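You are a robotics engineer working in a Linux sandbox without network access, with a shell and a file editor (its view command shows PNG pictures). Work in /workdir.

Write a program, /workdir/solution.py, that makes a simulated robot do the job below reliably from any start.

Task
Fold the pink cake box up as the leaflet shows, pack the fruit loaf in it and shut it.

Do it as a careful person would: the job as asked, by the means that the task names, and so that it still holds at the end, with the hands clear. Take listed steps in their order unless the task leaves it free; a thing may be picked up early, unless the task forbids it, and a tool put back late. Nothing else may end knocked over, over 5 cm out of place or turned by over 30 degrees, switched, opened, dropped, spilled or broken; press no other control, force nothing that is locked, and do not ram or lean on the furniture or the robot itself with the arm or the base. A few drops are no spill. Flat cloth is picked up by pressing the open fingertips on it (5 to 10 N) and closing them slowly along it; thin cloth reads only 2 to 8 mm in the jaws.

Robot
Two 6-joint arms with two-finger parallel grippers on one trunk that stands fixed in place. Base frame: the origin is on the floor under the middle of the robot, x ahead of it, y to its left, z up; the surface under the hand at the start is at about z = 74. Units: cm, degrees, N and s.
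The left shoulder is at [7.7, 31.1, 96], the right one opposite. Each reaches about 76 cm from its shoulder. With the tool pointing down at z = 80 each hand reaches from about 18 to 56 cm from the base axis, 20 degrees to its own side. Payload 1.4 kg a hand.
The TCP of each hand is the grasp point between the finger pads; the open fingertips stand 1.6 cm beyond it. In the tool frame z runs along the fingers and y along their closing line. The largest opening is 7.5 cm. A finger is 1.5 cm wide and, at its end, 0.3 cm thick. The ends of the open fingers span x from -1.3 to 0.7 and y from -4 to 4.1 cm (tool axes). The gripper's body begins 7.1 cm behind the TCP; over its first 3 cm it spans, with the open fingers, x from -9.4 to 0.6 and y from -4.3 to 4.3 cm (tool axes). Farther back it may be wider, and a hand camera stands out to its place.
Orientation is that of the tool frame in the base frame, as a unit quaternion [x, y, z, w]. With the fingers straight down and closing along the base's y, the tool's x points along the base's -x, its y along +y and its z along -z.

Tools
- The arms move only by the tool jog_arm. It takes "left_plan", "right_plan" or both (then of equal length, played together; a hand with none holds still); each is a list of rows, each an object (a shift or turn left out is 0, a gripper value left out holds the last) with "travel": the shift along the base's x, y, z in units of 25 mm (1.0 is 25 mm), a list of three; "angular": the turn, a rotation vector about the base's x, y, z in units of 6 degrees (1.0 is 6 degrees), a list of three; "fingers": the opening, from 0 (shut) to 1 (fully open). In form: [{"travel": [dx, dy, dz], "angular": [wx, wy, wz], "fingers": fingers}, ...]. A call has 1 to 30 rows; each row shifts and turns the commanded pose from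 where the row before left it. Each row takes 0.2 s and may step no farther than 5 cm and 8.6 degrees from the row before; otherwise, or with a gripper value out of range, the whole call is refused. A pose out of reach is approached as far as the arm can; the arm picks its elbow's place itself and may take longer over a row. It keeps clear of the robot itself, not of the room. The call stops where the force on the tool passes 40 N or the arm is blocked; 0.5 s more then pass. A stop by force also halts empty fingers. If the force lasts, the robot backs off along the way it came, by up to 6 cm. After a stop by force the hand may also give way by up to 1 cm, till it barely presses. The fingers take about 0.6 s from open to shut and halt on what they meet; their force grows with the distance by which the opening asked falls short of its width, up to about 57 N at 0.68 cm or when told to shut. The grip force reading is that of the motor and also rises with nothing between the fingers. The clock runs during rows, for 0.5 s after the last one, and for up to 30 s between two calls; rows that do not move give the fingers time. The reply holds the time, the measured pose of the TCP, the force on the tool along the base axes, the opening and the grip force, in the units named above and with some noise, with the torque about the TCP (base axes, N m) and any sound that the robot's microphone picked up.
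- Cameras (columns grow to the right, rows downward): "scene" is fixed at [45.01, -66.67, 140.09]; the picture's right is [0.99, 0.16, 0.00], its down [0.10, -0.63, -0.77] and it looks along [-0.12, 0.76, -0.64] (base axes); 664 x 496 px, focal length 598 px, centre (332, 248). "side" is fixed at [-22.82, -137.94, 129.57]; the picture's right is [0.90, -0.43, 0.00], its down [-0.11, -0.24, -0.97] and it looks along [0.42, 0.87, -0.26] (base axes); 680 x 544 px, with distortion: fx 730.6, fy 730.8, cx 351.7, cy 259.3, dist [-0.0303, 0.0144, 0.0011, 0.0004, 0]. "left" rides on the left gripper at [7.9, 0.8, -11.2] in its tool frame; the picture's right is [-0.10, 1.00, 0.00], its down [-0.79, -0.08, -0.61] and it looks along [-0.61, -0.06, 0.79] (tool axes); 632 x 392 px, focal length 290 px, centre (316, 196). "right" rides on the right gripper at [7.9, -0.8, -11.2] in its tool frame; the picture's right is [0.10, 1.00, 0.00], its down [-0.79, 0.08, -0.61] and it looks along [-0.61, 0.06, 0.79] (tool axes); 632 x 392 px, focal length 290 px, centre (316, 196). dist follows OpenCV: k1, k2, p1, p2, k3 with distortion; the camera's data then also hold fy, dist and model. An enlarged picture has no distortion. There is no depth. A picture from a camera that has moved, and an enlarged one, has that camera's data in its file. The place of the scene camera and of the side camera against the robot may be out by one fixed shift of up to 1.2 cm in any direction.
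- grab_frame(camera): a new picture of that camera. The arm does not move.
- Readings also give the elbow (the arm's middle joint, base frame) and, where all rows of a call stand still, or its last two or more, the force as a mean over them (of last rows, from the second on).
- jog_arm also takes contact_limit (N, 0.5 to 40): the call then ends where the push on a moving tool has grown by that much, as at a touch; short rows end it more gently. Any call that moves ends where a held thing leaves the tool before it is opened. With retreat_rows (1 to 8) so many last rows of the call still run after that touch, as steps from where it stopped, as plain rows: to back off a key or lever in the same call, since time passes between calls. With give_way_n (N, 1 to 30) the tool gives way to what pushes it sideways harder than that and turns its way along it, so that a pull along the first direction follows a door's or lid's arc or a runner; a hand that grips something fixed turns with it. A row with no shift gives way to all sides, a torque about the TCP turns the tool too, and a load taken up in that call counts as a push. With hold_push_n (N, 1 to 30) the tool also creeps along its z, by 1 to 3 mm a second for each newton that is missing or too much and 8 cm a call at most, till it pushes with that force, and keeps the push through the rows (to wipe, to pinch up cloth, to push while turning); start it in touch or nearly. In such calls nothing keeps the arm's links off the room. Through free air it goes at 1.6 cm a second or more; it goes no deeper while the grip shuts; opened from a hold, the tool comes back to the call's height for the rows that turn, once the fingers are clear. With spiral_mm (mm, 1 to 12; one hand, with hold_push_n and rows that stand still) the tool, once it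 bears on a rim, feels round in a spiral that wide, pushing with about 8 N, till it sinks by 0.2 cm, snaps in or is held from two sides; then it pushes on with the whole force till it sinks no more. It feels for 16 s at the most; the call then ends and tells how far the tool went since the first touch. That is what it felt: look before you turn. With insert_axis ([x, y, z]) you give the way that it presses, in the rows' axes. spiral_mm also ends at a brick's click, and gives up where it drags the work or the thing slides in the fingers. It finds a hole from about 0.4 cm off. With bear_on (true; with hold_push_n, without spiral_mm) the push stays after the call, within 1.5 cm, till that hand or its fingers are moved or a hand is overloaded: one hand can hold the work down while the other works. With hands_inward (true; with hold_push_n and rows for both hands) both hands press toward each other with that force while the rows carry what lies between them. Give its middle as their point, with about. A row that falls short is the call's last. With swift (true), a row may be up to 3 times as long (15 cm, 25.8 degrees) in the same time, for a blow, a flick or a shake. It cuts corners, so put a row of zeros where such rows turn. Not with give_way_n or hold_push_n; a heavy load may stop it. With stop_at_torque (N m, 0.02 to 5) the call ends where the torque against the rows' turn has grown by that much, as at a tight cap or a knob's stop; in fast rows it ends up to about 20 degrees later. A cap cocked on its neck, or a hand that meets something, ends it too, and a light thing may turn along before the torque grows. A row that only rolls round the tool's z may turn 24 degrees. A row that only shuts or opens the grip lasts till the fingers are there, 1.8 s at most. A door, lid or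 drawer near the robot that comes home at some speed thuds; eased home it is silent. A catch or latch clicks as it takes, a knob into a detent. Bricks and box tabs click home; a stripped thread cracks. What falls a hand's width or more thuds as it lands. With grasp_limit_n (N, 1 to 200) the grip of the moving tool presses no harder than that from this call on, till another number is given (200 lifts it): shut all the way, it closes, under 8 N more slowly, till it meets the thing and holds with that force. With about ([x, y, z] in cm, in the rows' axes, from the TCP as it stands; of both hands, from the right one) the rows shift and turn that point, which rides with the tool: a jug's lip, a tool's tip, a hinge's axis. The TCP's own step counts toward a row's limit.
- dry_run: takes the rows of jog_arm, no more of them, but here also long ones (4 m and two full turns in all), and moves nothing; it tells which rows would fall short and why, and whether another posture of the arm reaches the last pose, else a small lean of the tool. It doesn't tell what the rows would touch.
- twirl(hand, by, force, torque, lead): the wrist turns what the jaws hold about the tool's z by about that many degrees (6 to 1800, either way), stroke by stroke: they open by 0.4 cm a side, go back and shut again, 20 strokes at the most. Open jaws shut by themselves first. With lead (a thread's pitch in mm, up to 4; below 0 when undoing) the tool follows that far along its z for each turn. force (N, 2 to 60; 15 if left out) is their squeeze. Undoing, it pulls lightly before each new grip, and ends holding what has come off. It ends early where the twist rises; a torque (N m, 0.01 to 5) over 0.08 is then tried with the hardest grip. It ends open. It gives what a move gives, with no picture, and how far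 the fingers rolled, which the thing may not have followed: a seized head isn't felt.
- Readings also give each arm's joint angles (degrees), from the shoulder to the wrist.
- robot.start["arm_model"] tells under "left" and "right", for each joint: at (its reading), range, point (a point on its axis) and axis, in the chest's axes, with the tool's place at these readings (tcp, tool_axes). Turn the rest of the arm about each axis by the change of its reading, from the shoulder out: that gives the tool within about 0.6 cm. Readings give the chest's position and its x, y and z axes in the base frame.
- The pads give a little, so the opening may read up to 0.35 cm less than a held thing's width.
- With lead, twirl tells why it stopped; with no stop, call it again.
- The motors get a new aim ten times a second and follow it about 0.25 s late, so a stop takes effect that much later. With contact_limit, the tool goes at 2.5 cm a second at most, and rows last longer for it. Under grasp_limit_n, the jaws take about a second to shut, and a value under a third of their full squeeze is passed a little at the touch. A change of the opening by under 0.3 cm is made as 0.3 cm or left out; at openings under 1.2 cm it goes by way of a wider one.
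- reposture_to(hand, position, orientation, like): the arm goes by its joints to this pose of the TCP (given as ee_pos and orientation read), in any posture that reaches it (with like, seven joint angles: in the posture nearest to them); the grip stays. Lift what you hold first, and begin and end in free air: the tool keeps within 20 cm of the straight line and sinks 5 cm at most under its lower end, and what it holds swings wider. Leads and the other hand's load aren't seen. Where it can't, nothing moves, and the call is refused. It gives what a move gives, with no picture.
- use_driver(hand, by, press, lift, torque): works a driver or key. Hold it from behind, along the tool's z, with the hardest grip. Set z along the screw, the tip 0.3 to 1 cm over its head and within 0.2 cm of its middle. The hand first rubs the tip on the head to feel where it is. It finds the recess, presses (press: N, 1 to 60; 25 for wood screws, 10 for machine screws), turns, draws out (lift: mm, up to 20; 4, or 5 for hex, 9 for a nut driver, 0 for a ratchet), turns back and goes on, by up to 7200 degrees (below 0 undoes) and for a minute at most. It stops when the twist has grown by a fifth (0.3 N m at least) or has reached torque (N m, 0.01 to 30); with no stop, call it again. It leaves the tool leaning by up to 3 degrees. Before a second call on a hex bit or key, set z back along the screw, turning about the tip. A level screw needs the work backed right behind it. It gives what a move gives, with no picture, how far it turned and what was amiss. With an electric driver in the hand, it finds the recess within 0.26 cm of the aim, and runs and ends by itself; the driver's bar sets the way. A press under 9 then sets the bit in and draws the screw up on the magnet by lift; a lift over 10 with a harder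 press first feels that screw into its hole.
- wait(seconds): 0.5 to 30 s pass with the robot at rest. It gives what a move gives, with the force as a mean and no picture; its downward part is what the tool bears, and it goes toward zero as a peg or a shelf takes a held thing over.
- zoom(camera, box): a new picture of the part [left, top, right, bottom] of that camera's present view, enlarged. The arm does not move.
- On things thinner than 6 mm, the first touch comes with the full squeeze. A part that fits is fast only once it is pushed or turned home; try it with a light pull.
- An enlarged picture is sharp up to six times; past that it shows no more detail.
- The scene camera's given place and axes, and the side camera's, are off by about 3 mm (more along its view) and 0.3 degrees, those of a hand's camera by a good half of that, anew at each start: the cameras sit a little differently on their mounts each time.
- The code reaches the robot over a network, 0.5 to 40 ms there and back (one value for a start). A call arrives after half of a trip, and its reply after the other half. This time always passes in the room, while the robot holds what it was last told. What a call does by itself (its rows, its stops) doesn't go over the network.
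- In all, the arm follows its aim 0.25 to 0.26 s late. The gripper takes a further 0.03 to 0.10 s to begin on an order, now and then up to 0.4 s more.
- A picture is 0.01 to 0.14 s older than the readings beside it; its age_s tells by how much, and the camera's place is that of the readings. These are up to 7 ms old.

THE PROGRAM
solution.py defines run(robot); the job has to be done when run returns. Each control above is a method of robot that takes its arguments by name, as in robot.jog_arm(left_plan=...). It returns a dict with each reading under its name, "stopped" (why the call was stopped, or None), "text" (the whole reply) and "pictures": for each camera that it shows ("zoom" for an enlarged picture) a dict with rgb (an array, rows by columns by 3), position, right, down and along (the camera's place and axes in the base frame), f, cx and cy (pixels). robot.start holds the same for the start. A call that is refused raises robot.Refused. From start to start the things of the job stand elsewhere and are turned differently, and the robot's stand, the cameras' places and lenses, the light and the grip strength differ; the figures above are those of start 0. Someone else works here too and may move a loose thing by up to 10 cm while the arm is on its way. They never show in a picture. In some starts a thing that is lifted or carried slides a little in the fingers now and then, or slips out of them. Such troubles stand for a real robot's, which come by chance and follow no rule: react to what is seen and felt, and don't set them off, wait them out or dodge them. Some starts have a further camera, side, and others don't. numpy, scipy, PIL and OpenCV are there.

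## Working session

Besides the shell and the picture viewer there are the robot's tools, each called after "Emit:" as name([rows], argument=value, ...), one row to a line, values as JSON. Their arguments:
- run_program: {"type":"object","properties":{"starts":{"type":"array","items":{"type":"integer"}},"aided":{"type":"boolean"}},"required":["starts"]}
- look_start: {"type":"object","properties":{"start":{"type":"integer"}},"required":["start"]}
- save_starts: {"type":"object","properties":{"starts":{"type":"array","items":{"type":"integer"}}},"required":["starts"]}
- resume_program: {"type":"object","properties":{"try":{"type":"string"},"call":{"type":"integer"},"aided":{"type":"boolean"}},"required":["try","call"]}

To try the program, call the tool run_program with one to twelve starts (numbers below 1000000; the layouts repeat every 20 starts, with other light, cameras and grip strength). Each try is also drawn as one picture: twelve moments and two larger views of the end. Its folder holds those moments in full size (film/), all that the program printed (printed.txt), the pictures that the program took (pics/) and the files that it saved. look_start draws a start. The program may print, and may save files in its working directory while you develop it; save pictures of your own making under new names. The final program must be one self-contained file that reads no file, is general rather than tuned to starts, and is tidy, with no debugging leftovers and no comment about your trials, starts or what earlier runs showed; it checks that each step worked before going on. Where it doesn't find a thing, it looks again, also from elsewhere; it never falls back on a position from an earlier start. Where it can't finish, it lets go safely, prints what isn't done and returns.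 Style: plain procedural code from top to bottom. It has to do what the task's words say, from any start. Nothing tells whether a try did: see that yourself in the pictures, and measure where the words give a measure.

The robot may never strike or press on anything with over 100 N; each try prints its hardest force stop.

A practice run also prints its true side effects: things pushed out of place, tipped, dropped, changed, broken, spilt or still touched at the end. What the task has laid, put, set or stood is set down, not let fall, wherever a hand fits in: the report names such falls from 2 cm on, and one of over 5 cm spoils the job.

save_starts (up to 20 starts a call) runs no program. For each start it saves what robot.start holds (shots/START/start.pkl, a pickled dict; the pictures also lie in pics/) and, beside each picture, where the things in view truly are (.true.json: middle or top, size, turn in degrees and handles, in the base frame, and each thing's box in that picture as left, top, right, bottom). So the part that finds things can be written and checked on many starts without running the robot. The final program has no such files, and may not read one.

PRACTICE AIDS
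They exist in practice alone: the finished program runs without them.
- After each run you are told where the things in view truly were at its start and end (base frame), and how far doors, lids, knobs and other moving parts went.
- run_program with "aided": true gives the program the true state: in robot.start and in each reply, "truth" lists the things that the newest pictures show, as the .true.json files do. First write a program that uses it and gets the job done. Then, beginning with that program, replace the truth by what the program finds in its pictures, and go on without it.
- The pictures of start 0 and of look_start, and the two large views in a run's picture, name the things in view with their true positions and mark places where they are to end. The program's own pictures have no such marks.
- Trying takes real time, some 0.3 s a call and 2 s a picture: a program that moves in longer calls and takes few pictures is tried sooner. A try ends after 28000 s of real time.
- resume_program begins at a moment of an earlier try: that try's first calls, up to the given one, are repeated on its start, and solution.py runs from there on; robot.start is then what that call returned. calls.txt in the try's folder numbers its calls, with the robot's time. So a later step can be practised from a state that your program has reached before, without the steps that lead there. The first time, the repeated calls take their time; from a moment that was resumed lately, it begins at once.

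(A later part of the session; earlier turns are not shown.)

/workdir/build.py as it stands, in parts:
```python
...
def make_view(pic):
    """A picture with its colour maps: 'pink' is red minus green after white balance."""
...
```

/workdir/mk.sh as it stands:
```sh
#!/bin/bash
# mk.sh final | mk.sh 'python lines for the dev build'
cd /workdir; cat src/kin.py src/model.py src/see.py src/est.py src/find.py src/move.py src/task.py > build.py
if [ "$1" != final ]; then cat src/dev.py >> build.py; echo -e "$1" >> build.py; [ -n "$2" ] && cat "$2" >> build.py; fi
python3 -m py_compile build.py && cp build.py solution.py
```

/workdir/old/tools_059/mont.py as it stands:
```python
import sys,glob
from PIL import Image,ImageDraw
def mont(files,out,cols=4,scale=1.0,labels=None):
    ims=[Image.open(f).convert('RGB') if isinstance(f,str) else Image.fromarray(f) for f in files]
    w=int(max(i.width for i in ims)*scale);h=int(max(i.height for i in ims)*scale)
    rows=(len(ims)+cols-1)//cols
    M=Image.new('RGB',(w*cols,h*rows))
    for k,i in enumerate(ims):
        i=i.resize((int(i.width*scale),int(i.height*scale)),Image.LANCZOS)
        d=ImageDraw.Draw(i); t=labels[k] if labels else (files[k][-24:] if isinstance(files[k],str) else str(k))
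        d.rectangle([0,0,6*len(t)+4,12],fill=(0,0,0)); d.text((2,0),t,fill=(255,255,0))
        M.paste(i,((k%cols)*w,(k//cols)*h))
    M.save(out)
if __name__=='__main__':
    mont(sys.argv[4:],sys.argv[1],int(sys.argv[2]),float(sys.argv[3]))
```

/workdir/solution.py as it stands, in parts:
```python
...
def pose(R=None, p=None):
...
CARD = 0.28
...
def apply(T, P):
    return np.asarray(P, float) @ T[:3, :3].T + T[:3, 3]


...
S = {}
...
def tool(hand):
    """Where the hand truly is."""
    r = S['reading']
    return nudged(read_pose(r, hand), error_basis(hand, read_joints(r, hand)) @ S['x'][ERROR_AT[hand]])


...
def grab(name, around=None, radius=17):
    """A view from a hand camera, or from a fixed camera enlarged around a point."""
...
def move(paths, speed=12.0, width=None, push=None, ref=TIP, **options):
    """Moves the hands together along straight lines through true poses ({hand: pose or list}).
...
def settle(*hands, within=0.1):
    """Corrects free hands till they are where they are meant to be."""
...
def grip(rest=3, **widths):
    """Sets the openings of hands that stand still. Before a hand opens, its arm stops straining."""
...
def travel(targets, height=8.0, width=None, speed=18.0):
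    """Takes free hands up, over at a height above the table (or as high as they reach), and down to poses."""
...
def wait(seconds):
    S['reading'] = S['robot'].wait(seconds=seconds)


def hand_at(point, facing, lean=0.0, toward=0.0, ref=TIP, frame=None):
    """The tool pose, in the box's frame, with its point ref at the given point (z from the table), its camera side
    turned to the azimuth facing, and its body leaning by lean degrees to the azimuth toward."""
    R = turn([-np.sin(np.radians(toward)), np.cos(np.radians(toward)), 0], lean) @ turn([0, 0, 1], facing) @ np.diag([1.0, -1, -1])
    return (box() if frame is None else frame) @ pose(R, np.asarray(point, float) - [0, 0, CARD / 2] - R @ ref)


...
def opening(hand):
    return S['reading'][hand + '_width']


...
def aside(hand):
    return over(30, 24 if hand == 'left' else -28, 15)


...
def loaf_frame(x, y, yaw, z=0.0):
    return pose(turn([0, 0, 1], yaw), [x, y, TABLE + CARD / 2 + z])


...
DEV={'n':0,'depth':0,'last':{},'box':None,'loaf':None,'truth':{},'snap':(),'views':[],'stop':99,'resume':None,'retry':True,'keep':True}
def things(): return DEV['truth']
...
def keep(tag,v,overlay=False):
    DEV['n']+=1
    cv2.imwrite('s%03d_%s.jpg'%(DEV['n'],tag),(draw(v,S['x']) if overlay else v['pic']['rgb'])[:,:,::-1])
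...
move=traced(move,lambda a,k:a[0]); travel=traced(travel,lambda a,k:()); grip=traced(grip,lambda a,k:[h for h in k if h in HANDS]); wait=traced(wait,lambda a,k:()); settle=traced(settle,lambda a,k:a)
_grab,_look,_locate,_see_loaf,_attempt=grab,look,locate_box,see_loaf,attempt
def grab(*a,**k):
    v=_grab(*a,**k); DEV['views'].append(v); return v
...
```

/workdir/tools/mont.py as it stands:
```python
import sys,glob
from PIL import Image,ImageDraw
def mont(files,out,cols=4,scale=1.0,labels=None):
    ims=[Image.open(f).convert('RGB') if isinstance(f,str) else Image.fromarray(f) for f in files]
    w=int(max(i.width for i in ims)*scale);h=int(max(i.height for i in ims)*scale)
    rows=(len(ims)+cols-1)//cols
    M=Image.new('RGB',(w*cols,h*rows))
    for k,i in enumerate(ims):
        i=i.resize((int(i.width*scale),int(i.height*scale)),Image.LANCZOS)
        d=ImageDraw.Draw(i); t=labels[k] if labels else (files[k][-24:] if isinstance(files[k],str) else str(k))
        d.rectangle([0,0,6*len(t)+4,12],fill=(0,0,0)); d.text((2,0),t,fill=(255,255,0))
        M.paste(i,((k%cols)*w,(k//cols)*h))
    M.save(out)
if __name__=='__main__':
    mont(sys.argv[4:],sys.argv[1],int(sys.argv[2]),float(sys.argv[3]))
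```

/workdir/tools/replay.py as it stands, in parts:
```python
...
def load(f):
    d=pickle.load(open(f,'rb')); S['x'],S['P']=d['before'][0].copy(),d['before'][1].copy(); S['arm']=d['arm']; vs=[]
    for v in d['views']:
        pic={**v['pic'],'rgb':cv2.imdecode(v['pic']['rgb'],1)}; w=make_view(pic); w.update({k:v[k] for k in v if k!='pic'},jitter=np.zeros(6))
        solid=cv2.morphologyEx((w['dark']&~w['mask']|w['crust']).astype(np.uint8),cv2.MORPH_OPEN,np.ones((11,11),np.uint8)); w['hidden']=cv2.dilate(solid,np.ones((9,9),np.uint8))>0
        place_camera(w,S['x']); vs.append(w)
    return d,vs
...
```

```bash
cd /workdir && for L in runs/0{8,9}*_*/log.txt runs/1*_*/log.txt; do awk '/^STEP 14/{f=1} f&&/^LOAF.*right/{l=$0} f&&/g take_loaf/{print FILENAME, l; exit}' $L; done 2>/dev/null | cut -c6-120 | tail -30
cat > /tmp/bal.py <<'EOF'
def inhand(tag):
    grab('right'); t=things()['fruit loaf']
    print('INHAND',tag,apply(np.linalg.inv(tool('right')),t['centre']).round(2),'tilt',t['tilt'],t['foot_top_z'],'w',opening('right'),'g',S['reading']['right_gripper_force'],{k:v for k,v in t.items() if k not in('name','box','boxes','handles','centre','size','yaw','tilt','foot_top_z')})
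def pack_loaf():
    travel({'left': aside('left')}, 19)
    x,y,yaw=50.3,-26,180
    travel({'right':loaf_frame(x,y,yaw,7)@hand_at([0,0,0.6],0,frame=pose(p=[0,0,CARD/2]))},8.5,width={'right':7.5})
    for off,f in DEV['tests']:
        hold=hand_at([off,0,0.6],0,frame=pose(p=[0,0,CARD/2]))
        for z in (3,1.7,0):
            s=_see_loaf(grab('right')); x,y,yaw=s[0],s[1],yaw+(s[2]-yaw+90)%180-90
            move({'right':loaf_frame(x,y,yaw,z)@hold},6,free=True)
        settle('right'); grip(9,right=0,grasp_limit_n=f); inhand('%s %s gripped'%(off,f))
        move({'right':loaf_frame(x,y,yaw,2.5)@hold},6,free=True); inhand('lifted'); wait(3); inhand('waited'); keep('held',grab('right'))
        move({'right':loaf_frame(x,y,yaw,0)@hold},6,free=True); grip(4,right=7.5,grasp_limit_n=200); move({'right':loaf_frame(x,y,yaw,6)@hold},6,free=True); inhand('put')
EOF
./mk.sh "DEV.update(keep=False,retry=False,stop=15,resume=(118,),tests=[(0.6,1.5),(0,1.5),(-0.6,1.5),(-1.2,1.5),(1.2,1.5),(0,1),(-0.6,1),(0.6,1)])" /tmp/bal.py; echo 'STEPS[14]=("pack",pack_loaf,(),{})' >> solution.py
```

```text
094_start11/log.txt LOAF 72 right [ 49.  -26.8   0.8   1.4] err [0.7 0.3 0.8]
094_start16/log.txt LOAF 79 right [ 49.7 -26.  179.9   1.2] err [-0.3  0.2  0.9]
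094_start17/log.txt LOAF 68 right [ 49.1 -24.5   1.    1.4] err [0.1 0.8 1. ]
094_start18/log.txt LOAF 76 right [ 48.  -25.5 178.8   1.4] err [-0.4  0.  -0.2]
094_start19/log.txt LOAF 68 right [ 49.5 -25.7   0.5   1.3] err [0.2 0.4 0.5]
094_start4/log.txt LOAF 81 right [ 49.5 -26.5   0.7   1.5] err [-0.8 -0.5  0.7]
094_start6/log.txt LOAF 68 right [ 49.4 -25.6   1.    1.4] err [-1.  0.  1.]
095_start21/log.txt LOAF 85 right [ 49.5 -25.8 179.3   1.2] err [-0.   0.   0.3]
095_start22/log.txt LOAF 74 right [ 50.  -25.3 179.8   1.2] err [ 0.2  0.2 -0.2]
095_start23/log.txt LOAF 78 right [ 50.  -25.3   0.1   1.2] err [-0.1  0.1  0.1]
095_start25/log.txt LOAF 68 right [ 49.8 -25.1 180.    1.2] err [-0.2 -0.1 -0. ]
095_start27/log.txt LOAF 64 right [ 49.6 -25.2   0.1   1.2] err [-0.1  0.   0.1]
095_start28/log.txt LOAF 76 right [ 49.9 -25.8 179.9   1.2] err [-0.   0.2 -0.1]
095_start29/log.txt LOAF 79 right [ 49.9 -25.3   0.2   1.1] err [-0.7 -0.3  0.2]
095_start30/log.txt LOAF 70 right [ 50.  -25.2   0.3   1.3] err [-0.2 -0.1  0.3]
095_start32/log.txt LOAF 68 right [ 50.  -25.2   0.6   1.1] err [-0.3  0.3  0.6]
095_start33/log.txt LOAF 81 right [ 49.1 -25.8   0.3   1.2] err [-0.7  0.6  0.3]
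095_start34/log.txt LOAF 77 right [ 56.8 -20.4 179.    1.5] err [-0.5 -0.2 -0. ]
095_start35/log.txt LOAF 76 right [ 49.7 -25.7 179.8   1.3] err [-0.9 -0.2 -0.2]
098_start27/log.txt LOAF 4 right [ 49.6 -25.3 179.3   1.3] err [-0.1 -0.1 -0.7]
099_start27/log.txt LOAF 4 right [ 49.4 -25.1 179.6   1.4] err [-0.3  0.1 -0.4]
102_start102/log.txt LOAF 76 right [ 50.1 -25.3 179.8   1.3] err [ 0.1 -0.2 -0.2]
102_start106/log.txt LOAF 73 right [ 49.9 -25.7   0.6   1.2] err [-0.7  0.   0.6]
102_start108/log.txt LOAF 76 right [ 50.7 -25.5   0.6   1.1] err [0.  0.1 0.6]
107_start118/log.txt LOAF 6 right [ 47.4 -25.4 177.    1.4] err [-0.6  0.4  0. ]
108_start113/log.txt LOAF 6 right [ 48.7 -26.1   0.4   1.6] err [-0.8  0.5  0.4]
109_start111/log.txt LOAF 12 right [ 51.  -25.8   2.8   1.4] err [ 0.2 -0.4  0.8]
110_start111/log.txt LOAF 11 right [ 51.1 -25.8   2.7   1.4] err [ 0.3 -0.4  0.7]
111_start111/log.txt LOAF 6 right [ 51.1 -25.8   2.7   1.4] err [ 0.3 -0.4  0.7]
118_start144/log.txt LOAF 92 right [ 50.1 -26.  179.9   1.5] err [-0.5 -0.  -0.1]
```

Emit:
resume_program(try="118_start144", call=409, aided=true)

```text
start 144: the program ran to its end; ended at 895 s after 173 calls; force stops 0; side effects: none; picture: runs/119_start144/film.png
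truly, at the start (base frame, cm): pink cake box middle [46.2, 22.1, 74.1], turned 177.0 degrees; fruit loaf middle [47.2, -13.1, 75.5], turned -115.0 degrees; pink cake box inside top [46.2, 21.9, 74.3], turned 177.0 degrees; pink cake box right side middle [35.9, 22.7, 74.1], turned to -0.0 degrees (shut 90.0, open 0.0); pink cake box right back ear middle [35.5, 14.9, 74.1], turned to 0.0 degrees (shut 90.0, open 0.0); pink cake box right front ear middle [36.4, 30.4, 74.1], turned to -0.0 degrees (shut 90.0, open 0.0); pink cake box right lid wing middle [36.3, 7.3, 74.1], turned to 0.0 degrees (shut 90.0, open 0.0); pink cake box back wall middle [45.7, 14.3, 74.1], turned to -0.0 degrees (shut 90.0, open 0.0); pink cake box front wall middle [46.7, 29.9, 74.1], turned to -0.0 degrees (shut 90.0, open 0.0); pink cake box lid flap middle [44.9, 0.1, 74.1], turned to -0.0 degrees (shut 90.0, open 0.0); pink cake box wall top middle [46.9, 32.9, 74.1], turned to -0.0 degrees (shut 90.0, open 0.0); pink cake box inner wall middle [47.0, 35.8, 74.1], turned to 0.0 degrees (shut 90.0, open 0.0); pink cake box lid middle [45.3, 7.0, 74.1], turned to -0.0 degrees (shut 90.0, open 0.0); pink cake box left side middle [56.5, 21.5, 74.1], turned to -0.0 degrees (shut 90.0, open 0.0); pink cake box left back ear middle [56.0, 13.7, 74.1], turned to 0.0 degrees (shut 90.0, open 0.0); pink cake box left front ear middle [57.0, 29.2, 74.1], turned to -0.0 degrees (shut 90.0, open 0.0)
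truly, at the end (base frame, cm): pink cake box middle [32.6, -2.1, 74.2], turned -2.0 degrees; fruit loaf middle [50.7, -29.6, 75.5], turned -176.0 degrees; pink cake box inside top [32.6, -1.9, 74.3], turned -2.0 degrees; pink cake box lid flap middle [33.1, 13.4, 85.8], turned to 66.1 degrees (shut 90.0, open 0.0); pink cake box lid middle [33.0, 10.6, 80.7], turned to 0.5 degrees (shut 90.0, open 0.0); pink cake box left lid wing middle [25.8, 9.8, 82.2], turned to 92.2 degrees (shut 90.0, open 0.0); pink cake box right lid wing middle [40.1, 9.4, 82.2], turned to 91.6 degrees (shut 90.0, open 0.0); pink cake box back wall middle [32.8, 5.1, 75.9], turned to 40.6 degrees (shut 90.0, open 0.0); pink cake box left back ear middle [28.0, 2.7, 76.8], turned to 92.7 degrees (shut 90.0, open 0.0); pink cake box right back ear middle [37.5, 2.5, 76.8], turned to 91.8 degrees (shut 90.0, open 0.0); pink cake box right front ear middle [37.2, -7.1, 76.8], turned to 89.6 degrees (shut 90.0, open 0.0); pink cake box wall top middle [32.4, -7.0, 79.5], turned to 88.4 degrees (shut 90.0, open 0.0); pink cake box front wall middle [32.4, -7.3, 76.8], turned to 89.5 degrees (shut 90.0, open 0.0); pink cake box left side middle [24.9, -1.9, 76.8], turned to 90.0 degrees (shut 90.0, open 0.0); pink cake box right side middle [40.3, -2.4, 76.8], turned to 89.3 degrees (shut 90.0, open 0.0); pink cake box inner wall middle [32.4, -6.6, 76.9], turned to 90.8 degrees (shut 90.0, open 0.0)
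truly, parts that move: pink cake box right side turns from 90 (shut) to 0 (open) degrees: -0 at the start, -0 to 145 on the way, 89.3 at the end; pink cake box right back ear turns from 90 (shut) to 0 (open) degrees: 0 at the start, -24.4 to 154.8 on the way, 91.8 at the end; pink cake box right front ear turns from 90 (shut) to 0 (open) degrees: -0 at the start, -24.5 to 147.4 on the way, 89.6 at the end; pink cake box right lid wing turns from 90 (shut) to 0 (open) degrees: 0 at the start, 0 to 155.7 on the way, 91.6 at the end; pink cake box back wall turns from 90 (shut) to 0 (open) degrees: -0 at the start, -0.8 to 90.5 on the way, 40.6 at the end; pink cake box front wall turns from 90 (shut) to 0 (open) degrees: -0 at the start, -1.3 to 91.1 on the way, 89.5 at the end; pink cake box lid flap turns from 90 (shut) to 0 (open) degrees: -0 at the start, -18.7 to 112.8 on the way, 66.1 at the end; pink cake box wall top turns from 90 (shut) to 0 (open) degrees: -0 at the start, -0.1 to 97.7 on the way, 88.4 at the end
```

```bash
cd /workdir; grep -E "INHAND|TROUBLE|Error" runs/119_start144/log.txt | cut -c1-160
```

```text
INHAND 0.6 1.5 gripped [-1.25 -0.24  0.73] tilt 0 [74.0, 77.0] w 4.83 g 1.1 {}
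INHAND lifted [-1.21 -0.32  1.13] tilt 1 [74.9, 78.0] w 4.83 g 1.9 {}
INHAND waited [-1.24 -0.23  2.24] tilt 0 [74.0, 77.0] w 4.83 g 1.7 {}
INHAND put [-1.25 -0.17  6.27] tilt 0 [74.0, 77.0] w 7.5 g 0.1 {}
INHAND 0 1.5 gripped [-0.17  0.02  1.4 ] tilt 0 [74.0, 77.0] w 4.84 g 1.2 {}
INHAND lifted [-0.24 -0.04  2.29] tilt 1 [74.7, 77.9] w 4.84 g 1.6 {}
INHAND waited [-0.03  0.08  3.72] tilt 0 [74.0, 77.0] w 0.0 g 6.8 {}
INHAND put [-0.44 -2.74  6.7 ] tilt 0 [74.0, 77.0] w 7.5 g 0.1 {}
INHAND -0.6 1.5 gripped [ 0.08 -0.19  0.77] tilt 0 [74.0, 77.0] w 4.83 g 0.8 {}
INHAND lifted [-0.01 -0.18  1.51] tilt 1 [75.0, 78.3] w 4.84 g 2.4 {}
INHAND waited [-0.09 -0.17  2.99] tilt 0 [74.0, 77.0] w 4.53 g 1.8 {}
INHAND put [-0.02 -0.24  6.99] tilt 0 [74.0, 77.0] w 7.5 g 0.1 {}
INHAND -1.2 1.5 gripped [ 0.69 -0.26  0.58] tilt 0 [74.0, 77.0] w 4.84 g 1.5 {}
INHAND lifted [ 0.57 -0.24  1.89] tilt 11 [74.0, 79.1] w 4.84 g 1.0 {}
INHAND waited [ 0.38 -0.25  3.23] tilt 0 [74.0, 77.0] w 4.53 g 1.2 {}
INHAND put [ 0.65 -0.22  7.13] tilt 0 [74.0, 77.0] w 7.47 g 0.0 {}
INHAND 1.2 1.5 gripped [-2.12 -0.3   0.47] tilt 0 [74.0, 77.0] w 4.63 g 2.5 {}
INHAND lifted [-2.1  -0.28  0.8 ] tilt 0 [76.4, 79.5] w 4.62 g 2.5 {}
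INHAND waited [-2.02 -0.35  0.86] tilt 3 [76.1, 79.7] w 4.62 g 2.1 {}
INHAND put [-1.46 -0.31  7.35] tilt 0 [74.0, 77.0] w 7.5 g 0.1 {}
INHAND 0 1 gripped [-1.26 -0.31  0.37] tilt 0 [74.0, 77.0] w 4.83 g 1.2 {}
INHAND lifted [-1.11 -0.27  0.87] tilt 1 [76.2, 79.5] w 4.86 g 2.9 {}
INHAND waited [-1.17 -0.28  1.16] tilt 1 [76.0, 79.3] w 4.86 g 2.7 {}
INHAND put [-0.54 -0.25  7.27] tilt 0 [74.0, 77.0] w 7.5 g 0.0 {}
INHAND -0.6 1 gripped [ 0.02 -0.35  0.49] tilt 0 [74.0, 77.0] w 4.83 g 1.3 {}
INHAND lifted [-0.06 -0.25  1.35] tilt 3 [75.3, 78.8] w 4.84 g 2.0 {}
INHAND waited [ 0.1  -0.24  3.78] tilt 0 [74.0, 77.0] w 1.17 g 0.0 {}
INHAND put [-0.32 -2.19  7.34] tilt 0 [74.0, 77.0] w 7.47 g 0.0 {}
INHAND 0.6 1 gripped [-1.02 -0.01  1.24] tilt 0 [74.0, 77.0] w 4.62 g 2.5 {}
INHAND lifted [-1.14  0.01  1.27] tilt 0 [76.1, 79.1] w 4.62 g 2.4 {}
INHAND waited [-1.12  0.02  1.23] tilt 0 [76.2, 79.2] w 4.62 g 2.3 {}
INHAND put [-0.85 -0.01  7.1 ] tilt 0 [74.0, 77.0] w 7.5 g 0.0 {}
```

```bash
cd /workdir && cat > /tmp/firm.py <<'EOF'
def inhand(tag):
    v=grab('right'); t=things()['fruit loaf']
    print('INHAND',tag,apply(np.linalg.inv(tool('right')),t['centre']).round(2),'tilt',t['tilt'],t['foot_top_z'],'w',opening('right'),'g',S['reading']['right_gripper_force'],{k:v for k,v in t.items() if k not in('name','box','boxes','handles','centre','size','yaw','tilt','foot_top_z')})
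    return v
def pack_loaf():
    travel({'left': aside('left')}, 19)
    x,y,yaw=50.3,-26,180
    travel({'right':loaf_frame(x,y,yaw,7)@hand_at([0,0,0.6],0,frame=pose(p=[0,0,CARD/2]))},8.5,width={'right':7.5})
    for off,f in DEV['tests']:
        hold=hand_at([off,0,0.6],0,frame=pose(p=[0,0,CARD/2]))
        for z in (3,1.7,0):
            s=_see_loaf(grab('right')); x,y,yaw=s[0],s[1],yaw+(s[2]-yaw+90)%180-90
            move({'right':loaf_frame(x,y,yaw,z)@hold},6,free=True)
        settle('right'); grip(9,right=0,grasp_limit_n=3.5); inhand('%s %s touched'%(off,f)); grip(3,right=0,grasp_limit_n=f); keep('held',inhand('gripped'))
        move({'right':loaf_frame(x,y,yaw,2.5)@hold},6,free=True); inhand('lifted')
        for p in ((36,-18),(50,-25))*2:
            move({'right':loaf_frame(*p,yaw,2.5)@hold},8,free=True); keep('held',inhand('carried'))
        x,y=50,-25
        move({'right':loaf_frame(x,y,yaw,0)@hold},6,free=True); grip(4,right=7.5,grasp_limit_n=200); move({'right':loaf_frame(x,y,yaw,6)@hold},6,free=True); inhand('put')
EOF
./mk.sh "DEV.update(keep=False,retry=False,stop=15,resume=(118,),tests=[(0.6,3.5),(0.6,4.5),(0.6,5.2),(0.6,6)])" /tmp/firm.py; echo 'STEPS[14]=("pack",pack_loaf,(),{})' >> solution.py
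```

```text
(no output)
```

Emit:
resume_program(try="118_start144", call=409, aided=true)

```text
start 144: the program ran to its end; ended at 844 s after 116 calls; force stops 0; side effects: none; picture: runs/120_start144/film.png
truly, at the start (base frame, cm): pink cake box middle [46.2, 22.1, 74.1], turned 177.0 degrees; fruit loaf middle [47.2, -13.1, 75.5], turned -115.0 degrees; pink cake box inside top [46.2, 21.9, 74.3], turned 177.0 degrees; pink cake box right side middle [35.9, 22.7, 74.1], turned to -0.0 degrees (shut 90.0, open 0.0); pink cake box right back ear middle [35.5, 14.9, 74.1], turned to 0.0 degrees (shut 90.0, open 0.0); pink cake box right front ear middle [36.4, 30.4, 74.1], turned to -0.0 degrees (shut 90.0, open 0.0); pink cake box right lid wing middle [36.3, 7.3, 74.1], turned to 0.0 degrees (shut 90.0, open 0.0); pink cake box back wall middle [45.7, 14.3, 74.1], turned to -0.0 degrees (shut 90.0, open 0.0); pink cake box front wall middle [46.7, 29.9, 74.1], turned to -0.0 degrees (shut 90.0, open 0.0); pink cake box lid flap middle [44.9, 0.1, 74.1], turned to -0.0 degrees (shut 90.0, open 0.0); pink cake box wall top middle [46.9, 32.9, 74.1], turned to -0.0 degrees (shut 90.0, open 0.0); pink cake box inner wall middle [47.0, 35.8, 74.1], turned to 0.0 degrees (shut 90.0, open 0.0); pink cake box lid middle [45.3, 7.0, 74.1], turned to -0.0 degrees (shut 90.0, open 0.0); pink cake box left side middle [56.5, 21.5, 74.1], turned to -0.0 degrees (shut 90.0, open 0.0); pink cake box left back ear middle [56.0, 13.7, 74.1], turned to 0.0 degrees (shut 90.0, open 0.0); pink cake box left front ear middle [57.0, 29.2, 74.1], turned to -0.0 degrees (shut 90.0, open 0.0)
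truly, at the end (base frame, cm): pink cake box middle [32.6, -2.1, 74.2], turned -2.0 degrees; fruit loaf middle [50.2, -24.7, 75.5], turned -160.0 degrees; pink cake box inside top [32.6, -1.9, 74.3], turned -2.0 degrees; pink cake box lid flap middle [33.1, 13.4, 85.8], turned to 66.1 degrees (shut 90.0, open 0.0); pink cake box lid middle [33.0, 10.6, 80.7], turned to 0.5 degrees (shut 90.0, open 0.0); pink cake box left lid wing middle [25.8, 9.8, 82.2], turned to 92.2 degrees (shut 90.0, open 0.0); pink cake box right lid wing middle [40.1, 9.4, 82.2], turned to 91.6 degrees (shut 90.0, open 0.0); pink cake box back wall middle [32.8, 5.1, 75.9], turned to 40.6 degrees (shut 90.0, open 0.0); pink cake box left back ear middle [28.0, 2.7, 76.8], turned to 92.7 degrees (shut 90.0, open 0.0); pink cake box wall top middle [32.4, -7.0, 79.5], turned to 88.4 degrees (shut 90.0, open 0.0); pink cake box right side middle [40.3, -2.4, 76.8], turned to 89.3 degrees (shut 90.0, open 0.0); pink cake box front wall middle [32.4, -7.3, 76.8], turned to 89.5 degrees (shut 90.0, open 0.0); pink cake box inner wall middle [32.4, -6.6, 76.9], turned to 90.8 degrees (shut 90.0, open 0.0); pink cake box right back ear middle [37.5, 2.5, 76.8], turned to 91.8 degrees (shut 90.0, open 0.0); pink cake box left side middle [24.9, -1.9, 76.8], turned to 90.0 degrees (shut 90.0, open 0.0)
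truly, parts that move: pink cake box right side turns from 90 (shut) to 0 (open) degrees: -0 at the start, -0 to 89.3 on the way, 89.3 at the end; pink cake box right back ear turns from 90 (shut) to 0 (open) degrees: 0 at the start, 0 to 91.8 on the way, 91.8 at the end; pink cake box right front ear turns from 90 (shut) to 0 (open) degrees: -0 at the start, -0 to -0 on the way, -0 at the end; pink cake box right lid wing turns from 90 (shut) to 0 (open) degrees: 0 at the start, 0 to 91.6 on the way, 91.6 at the end; pink cake box back wall turns from 90 (shut) to 0 (open) degrees: -0 at the start, -0 to 40.6 on the way, 40.6 at the end; pink cake box front wall turns from 90 (shut) to 0 (open) degrees: -0 at the start, -0 to 89.5 on the way, 89.5 at the end; pink cake box lid flap turns from 90 (shut) to 0 (open) degrees: -0 at the start, -0 to 66.1 on the way, 66.1 at the end; pink cake box wall top turns from 90 (shut) to 0 (open) degrees: -0 at the start, -0 to 88.4 on the way, 88.4 at the end
```

```bash
cd /workdir && grep -E "INHAND|TROUBLE|Error" runs/120_start144/log.txt | cut -c1-160
```

```text
INHAND 0.6 3.5 touched [-1.44 -0.36  0.52] tilt 0 [74.0, 77.0] w 4.5 g 4.0 {}
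INHAND gripped [-1.44 -0.36  0.52] tilt 0 [74.0, 77.0] w 4.5 g 3.0 {}
INHAND lifted [-1.48 -0.31  0.82] tilt 1 [74.9, 78.1] w 4.5 g 3.1 {}
INHAND carried [-1.33 -0.31  0.73] tilt 0 [76.0, 79.1] w 4.49 g 3.2 {}
INHAND carried [-1.47  0.04  0.58] tilt 0 [76.2, 79.2] w 4.49 g 3.1 {}
INHAND carried [-1.34 -0.36  1.19] tilt 1 [76.0, 79.2] w 4.49 g 3.5 {}
INHAND carried [-1.46  0.    0.94] tilt 1 [75.8, 79.0] w 4.5 g 2.9 {}
INHAND put [-1.41 -0.16  6.64] tilt 0 [74.0, 77.0] w 7.5 g 0.1 {}
INHAND 0.6 4.5 touched [-1.45 -0.3   0.71] tilt 0 [74.0, 77.0] w 4.51 g 3.0 {}
INHAND gripped [-1.45 -0.3   0.71] tilt 0 [74.0, 77.0] w 4.51 g 3.6 {}
INHAND lifted [-1.54 -0.32  0.8 ] tilt 0 [75.9, 79.0] w 4.51 g 3.3 {}
INHAND carried [-8.52 -4.28  3.38] tilt 0 [74.0, 77.0] w 0.0 g 19.8 {}
INHAND carried [5.42 3.19 3.54] tilt 0 [74.0, 77.0] w 0.0 g 20.2 {}
INHAND carried [-8.37 -3.9   3.37] tilt 0 [74.0, 77.0] w 0.0 g 20.2 {}
INHAND carried [5.44 3.06 3.54] tilt 0 [74.0, 77.0] w 0.0 g 19.9 {}
INHAND put [6.04 4.45 6.8 ] tilt 0 [74.0, 77.0] w 7.5 g 0.1 {}
INHAND 0.6 5.2 touched [-0.55 -0.17  0.99] tilt 0 [74.0, 77.0] w 4.59 g 2.3 {}
INHAND gripped [-0.56 -0.15  1.01] tilt 0 [74.0, 77.0] w 4.28 g 5.5 {}
INHAND lifted [-0.66 -0.19  1.14] tilt 0 [76.0, 79.1] w 4.28 g 5.5 {}
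INHAND carried [-0.46 -0.37  1.05] tilt 1 [76.3, 79.4] w 4.28 g 5.4 {}
INHAND carried [-0.82 -0.15  0.91] tilt 1 [76.0, 79.1] w 4.28 g 6.2 {}
INHAND carried [-0.54 -0.43  1.06] tilt 1 [76.1, 79.3] w 4.28 g 5.8 {}
INHAND carried [-0.83 -0.16  0.89] tilt 1 [76.3, 79.4] w 4.28 g 6.0 {}
INHAND put [-0.42 -0.1   6.96] tilt 0 [74.0, 77.0] w 7.48 g 0.0 {}
INHAND 0.6 6 touched [-1.16 -0.4   0.73] tilt 0 [74.0, 77.0] w 4.42 g 4.7 {}
INHAND gripped [-1.16 -0.41  0.73] tilt 0 [74.0, 77.0] w 4.42 g 3.8 {}
INHAND lifted [-1.04 -0.33  0.94] tilt 0 [76.0, 79.0] w 4.42 g 4.3 {}
INHAND carried [-0.93 -0.43  1.34] tilt 1 [75.9, 79.1] w 4.42 g 4.0 {}
INHAND carried [-1.23 -0.11  1.14] tilt 1 [75.6, 78.8] w 4.42 g 3.9 {}
INHAND carried [-0.91 -0.39  1.31] tilt 1 [76.1, 79.2] w 4.42 g 3.8 {}
INHAND carried [-1.14 -0.13  1.55] tilt 2 [75.3, 78.8] w 4.42 g 4.1 {}
INHAND put [-0.7  -0.22  7.11] tilt 0 [74.0, 77.0] w 7.5 g 0.0 {}
```

```bash
cd /workdir; for L in runs/0{8,9}*_*/log.txt runs/1[01]*_*/log.txt; do awk -v f=$L '/g take_loaf/{s=s" ["$NF} /^ m (park_loaf|pack_loaf|step|lift_loaf_over|put_loaf)/&&$NF<5.5{s=s" "$NF} END{if(s)print substr(f,6,13), s}' $L; done 2>/dev/null | cut -c1-150 | tail -50
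```

```text
081_start10/l  [4.59 4.59 4.59 [4.59 4.59 4.59 4.59
081_start11/l  [4.60 4.60 4.60 [4.42 4.42 4.42 4.42
081_start13/l  [4.52 4.52 4.52 [4.76 4.34 4.34 4.36
081_start14/l  [4.59 4.59 4.59 [4.42 4.42 4.42 4.42
081_start15/l  [4.52 4.52 4.52 [4.75 4.75 4.75 4.75
081_start9/lo  [4.42 4.42 4.42 [4.40 4.40 4.40 4.40
089_start14/l  [4.58 4.58 4.58 4.58
090_start0/lo  [4.34 4.34 4.34 4.34
091_start14/l  [4.38 4.38 4.38 4.38
092_start0/lo  [4.72 4.72 4.72 4.72
094_start11/l  [4.60 4.60 4.60 [4.42 4.42 4.42 4.42
094_start16/l  [4.51 4.50 4.50 [4.42 4.42 4.42 4.42
094_start17/l  [4.50 4.50 4.50 [4.61 4.35 4.35 4.35
094_start18/l  [4.46 4.46 4.46 [4.51 4.51 4.51 4.53
094_start19/l  [4.43 4.43 4.43 [4.40 4.40 4.40 4.40
094_start4/lo  [4.54 4.53 4.53 [4.45 4.45 4.45 4.46
094_start6/lo  [4.40 4.40 4.40 [4.61 4.61 4.61 4.61
095_start21/l  [4.49 4.49 4.49 [4.58 4.58 4.58 4.60
095_start22/l  [4.45 4.45 4.45 [4.42 4.42 4.42 4.42
095_start23/l  [4.42 4.42 4.42 [4.51 4.51 4.51 4.51
095_start25/l  [4.41 4.41 4.41 [4.35 4.35 4.35 4.35
095_start27/l  [4.51 4.51 4.51 [4.42 4.42 4.42 4.42
095_start28/l  [4.45 4.45 4.45 [4.45 4.45 4.45 4.45
095_start29/l  [4.45 4.45 4.45 [4.71 4.71 4.71 4.71
095_start30/l  [4.58 4.58 4.58 [4.51 4.51 4.51 4.51
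095_start32/l  [4.43 4.43 4.43 [4.62 4.62 4.62 4.62
095_start33/l  [4.54 4.54 4.54 [4.59 4.59 4.59 4.59
095_start34/l  [4.61 4.61 4.61 [4.43 4.43 4.43 4.43
095_start35/l  [4.44 4.44 4.44 [4.41 4.41 4.41 4.41
098_start27/l  [4.37 [4.42
099_start27/l  [4.42
102_start102/  [4.51 4.51 4.51 [4.60 4.60 4.60 4.60
102_start106/  [4.60 4.60 4.60 [4.43 4.43 4.43 4.43
102_start108/  [4.54 4.54 4.54 [4.75 4.61 4.61 4.61
106_start111/  [4.54 4.54 4.54
106_start113/  [4.61 4.61 4.61
106_start118/  [4.56 4.56 4.56
107_start118/  [4.54 4.54 4.54 4.54 4.54
108_start113/  [4.43 4.43 4.43 4.43 4.43 4.43 4.43 4.43
109_start111/  [4.45 4.45 4.45 4.45 4.45
110_start111/  [4.45 4.45 4.45 4.45 4.45 4.45 4.45 4.45 4.45
111_start111/  [4.51 4.51 4.51 4.51 4.51 4.51 4.51 4.51 [4.51 4.51 4.51 4.51 5.22 [4.61 4.61 4.61 4.61 4.61 4.61 4.61
114_start13/l  [4.98 0.00 [4.76 0.00 [4.82 0.00 [5.22 0.00 [4.84 0.00
114_start18/l  [5.42 1.10 [4.77 0.00 [4.85 1.98 [4.77 0.00 [4.77 0.96
115_start13/l  [4.52 4.52 4.52
115_start16/l  [4.60 4.60 4.24
118_start144/  [4.50 4.50 4.50 [4.50 4.50 4.49 4.49 4.49 4.51 4.50
119_start144/  4.83 4.83 4.84 0.00 4.84 4.56 4.84 4.58 4.62 4.58 4.86 4.83 4.84 0.00 4.62 4.62
```

```bash
cd /workdir && cut -c1-300 runs/105_start113/printed.txt | head -12; P=runs/103_start113/pics; python3 tools/mont.py v/a.png 4 0.55 $P/483_right.png $P/491_right.png $P/504_right.png $P/517_right.png $P/516_scene.png $P/519_side.png runs/103_start113/film/0[789]*.png | head; ls runs/103_start113/film
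```

```text
['clock: 808.3', 'right_ee_pos: [31.7, -2.65, 77.46]', 'right_force: [-0.2, -0.8, 5.3]', 'right_width: 4.5', 'stops so far: 1, the hardest at 40 N']
[('pink cake box', [31.8, 6.0, 74.2], 2.0, 0), ('fruit loaf', [33.6, -3.0, 75.5], 178.0, 0)]
[('pink cake box', [31.8, 6.0, 74.2], 2.0, 0), ('fruit loaf', [33.6, -3.0, 75.5], 178.0, 0)]
00_0s.png
01_43s.png
02_72s.png
03_111s.png
04_188s.png
05_303s.png
06_414s.png
07_563s.png
08_695s.png
09_826s.png
10_874s.png
11_985s.png
```

View /workdir/v/a.png

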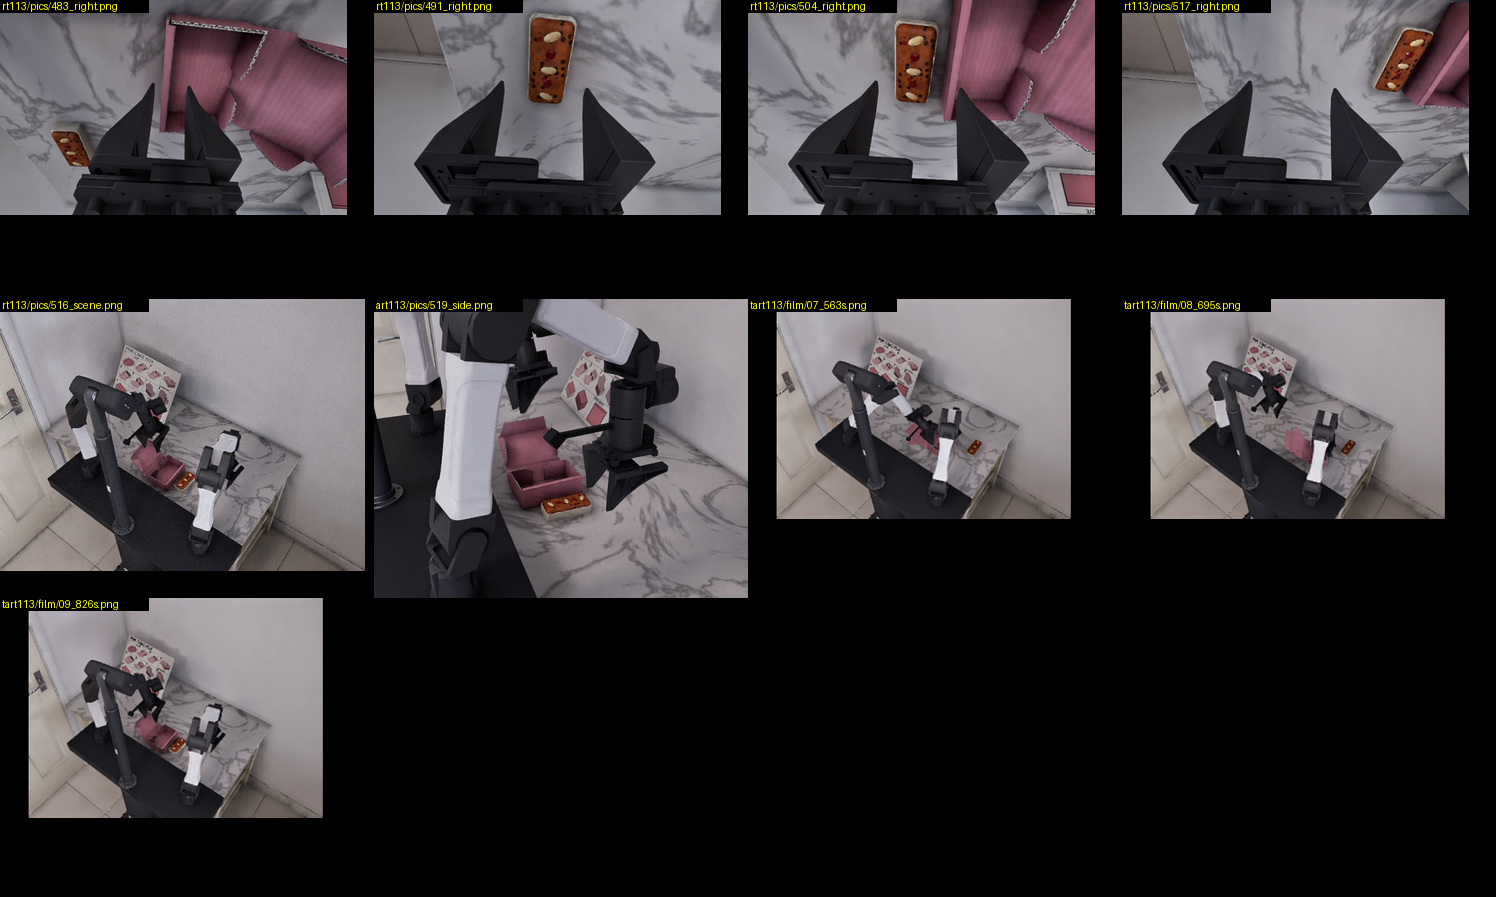

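```bash
cd /workdir && cat > tools/held2.py <<'EOF'
import glob,sys,cv2,numpy as np,os,json
src=''.join(open('/workdir/src/%s.py'%n).read() for n in ('kin','model','see','est','find','move','task'))
exec(src)
pic0=json.load(open('/workdir/runs/117_start144/pics/475_right.json'))
def V(f): return make_view({**pic0,'rgb':cv2.imread(f)[:,:,::-1].copy()})
def crust(v):
    m=cv2.morphologyEx(v['crust'].astype(np.uint8),cv2.MORPH_OPEN,np.ones((3,3),np.uint8)); return cv2.morphologyEx(m,cv2.MORPH_CLOSE,np.ones((9,9),np.uint8))>0
def cmp(a,b):
    m=crust(a); k=crust(b)[m].mean()
    A,B=[cv2.GaussianBlur(np.log(v['grey']+8),(0,0),2)-cv2.GaussianBlur(np.log(v['grey']+8),(0,0),12) for v in (a,b)]
    c=np.corrcoef(a['grey'][m],b['grey'][m])[0,1]
    return '%.2f/%.2f/%.2f'%(k,np.corrcoef(A[m],B[m])[0,1],c)
for run in sorted(glob.glob('/workdir/runs/11[67]_*')):
    fs=sorted(glob.glob(run+'/pics/*.png')); names=[os.path.basename(f)[:-4] for f in fs]
    vs=[V(fs[i]) for i,n in enumerate(names) if n.endswith('right') and int(n[:3])>395-5*('147' in run) and names[i-1].endswith('scene') and i+1<len(names) and names[i+1].endswith('left') and int(names[i+1][:3])==int(n[:3])+1][:5]
    print(run[-3:],' '.join(cmp(vs[0],v) for v in vs[1:]))
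fs=sorted(glob.glob('/workdir/runs/120_start144/s*held.jpg'))
for i in range(0,len(fs),5):
    vs=[V(f) for f in fs[i:i+5]]; print('120',' '.join(cmp(vs[0],v) for v in vs[1:]))
EOF
python3 tools/held2.py; python3 tools/mont.py v/a.png 5 0.5 runs/120_start144/s*held.jpg runs/119_start144/s*held.jpg
```

```text
130 0.97/0.88/0.84 0.97/0.85/0.86 0.97/0.84/0.85 0.92/0.66/0.64
131 0.98/0.95/0.96 0.98/0.94/0.97 0.98/0.92/0.97 0.96/0.69/0.70
132 0.98/0.94/0.91 0.98/0.91/0.95 0.99/0.86/0.93 0.93/0.60/0.61
133 0.99/0.96/0.95 0.98/0.93/0.96 0.98/0.93/0.95 0.95/0.68/0.71
134 0.98/0.95/0.96 0.98/0.92/0.97 0.98/0.94/0.97 0.96/0.68/0.72
135 0.99/0.97/0.97 0.99/0.95/0.97 0.99/0.90/0.96 0.95/0.71/0.63
136 0.96/0.94/0.93 0.94/0.91/0.91 0.97/0.89/0.91 0.95/0.70/0.71
137 0.97/0.91/0.89 0.96/0.89/0.90 0.97/0.86/0.89 0.96/0.72/0.78
138 0.98/0.96/0.96 0.99/0.96/0.97 0.99/0.93/0.96 0.98/0.65/0.73
139 0.95/0.84/0.82 0.95/0.83/0.84 0.96/0.81/0.83 0.95/0.69/0.70
140 0.99/0.97/0.97 0.98/0.93/0.98 0.99/0.92/0.97 0.97/0.74/0.82
141 0.92/0.78/0.73 0.92/0.78/0.76 0.92/0.78/0.76 0.89/0.63/0.61
142 0.98/0.96/0.93 0.98/0.94/0.95 0.98/0.92/0.94 0.95/0.72/0.69
143 0.99/0.95/0.95 0.99/0.93/0.97 0.99/0.94/0.96 0.96/0.70/0.70
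144 0.75/0.06/0.27 0.08/0.05/0.29 0.08/0.01/0.17 0.00/-0.04/0.26
145 0.97/0.96/0.97 0.96/0.94/0.96 0.97/0.93/0.96 0.96/0.66/0.78
146 0.98/0.95/0.91 0.98/0.89/0.92 0.98/0.85/0.91 0.95/0.71/0.73
147 0.90/0.61/0.66 0.91/0.62/0.67 0.91/0.59/0.74 0.91/0.46/0.57
148 0.99/0.96/0.95 0.99/0.96/0.98 0.99/0.95/0.97 0.96/0.73/0.73
149 0.99/0.95/0.96 0.98/0.94/0.98 0.98/0.92/0.98 0.94/0.72/0.65
120 0.98/0.95/0.92 0.96/0.99/0.99 0.90/0.57/0.62 0.90/0.57/0.58
120 0.01/0.11/0.68 0.12/0.21/0.43 0.01/0.10/0.68 0.12/0.23/0.43
120 0.99/0.99/0.98 0.94/0.94/0.94 0.99/0.99/0.98 0.95/0.95/0.95
120 0.90/0.61/0.58 0.89/0.61/0.53 0.90/0.60/0.57 0.81/0.17/0.20
```

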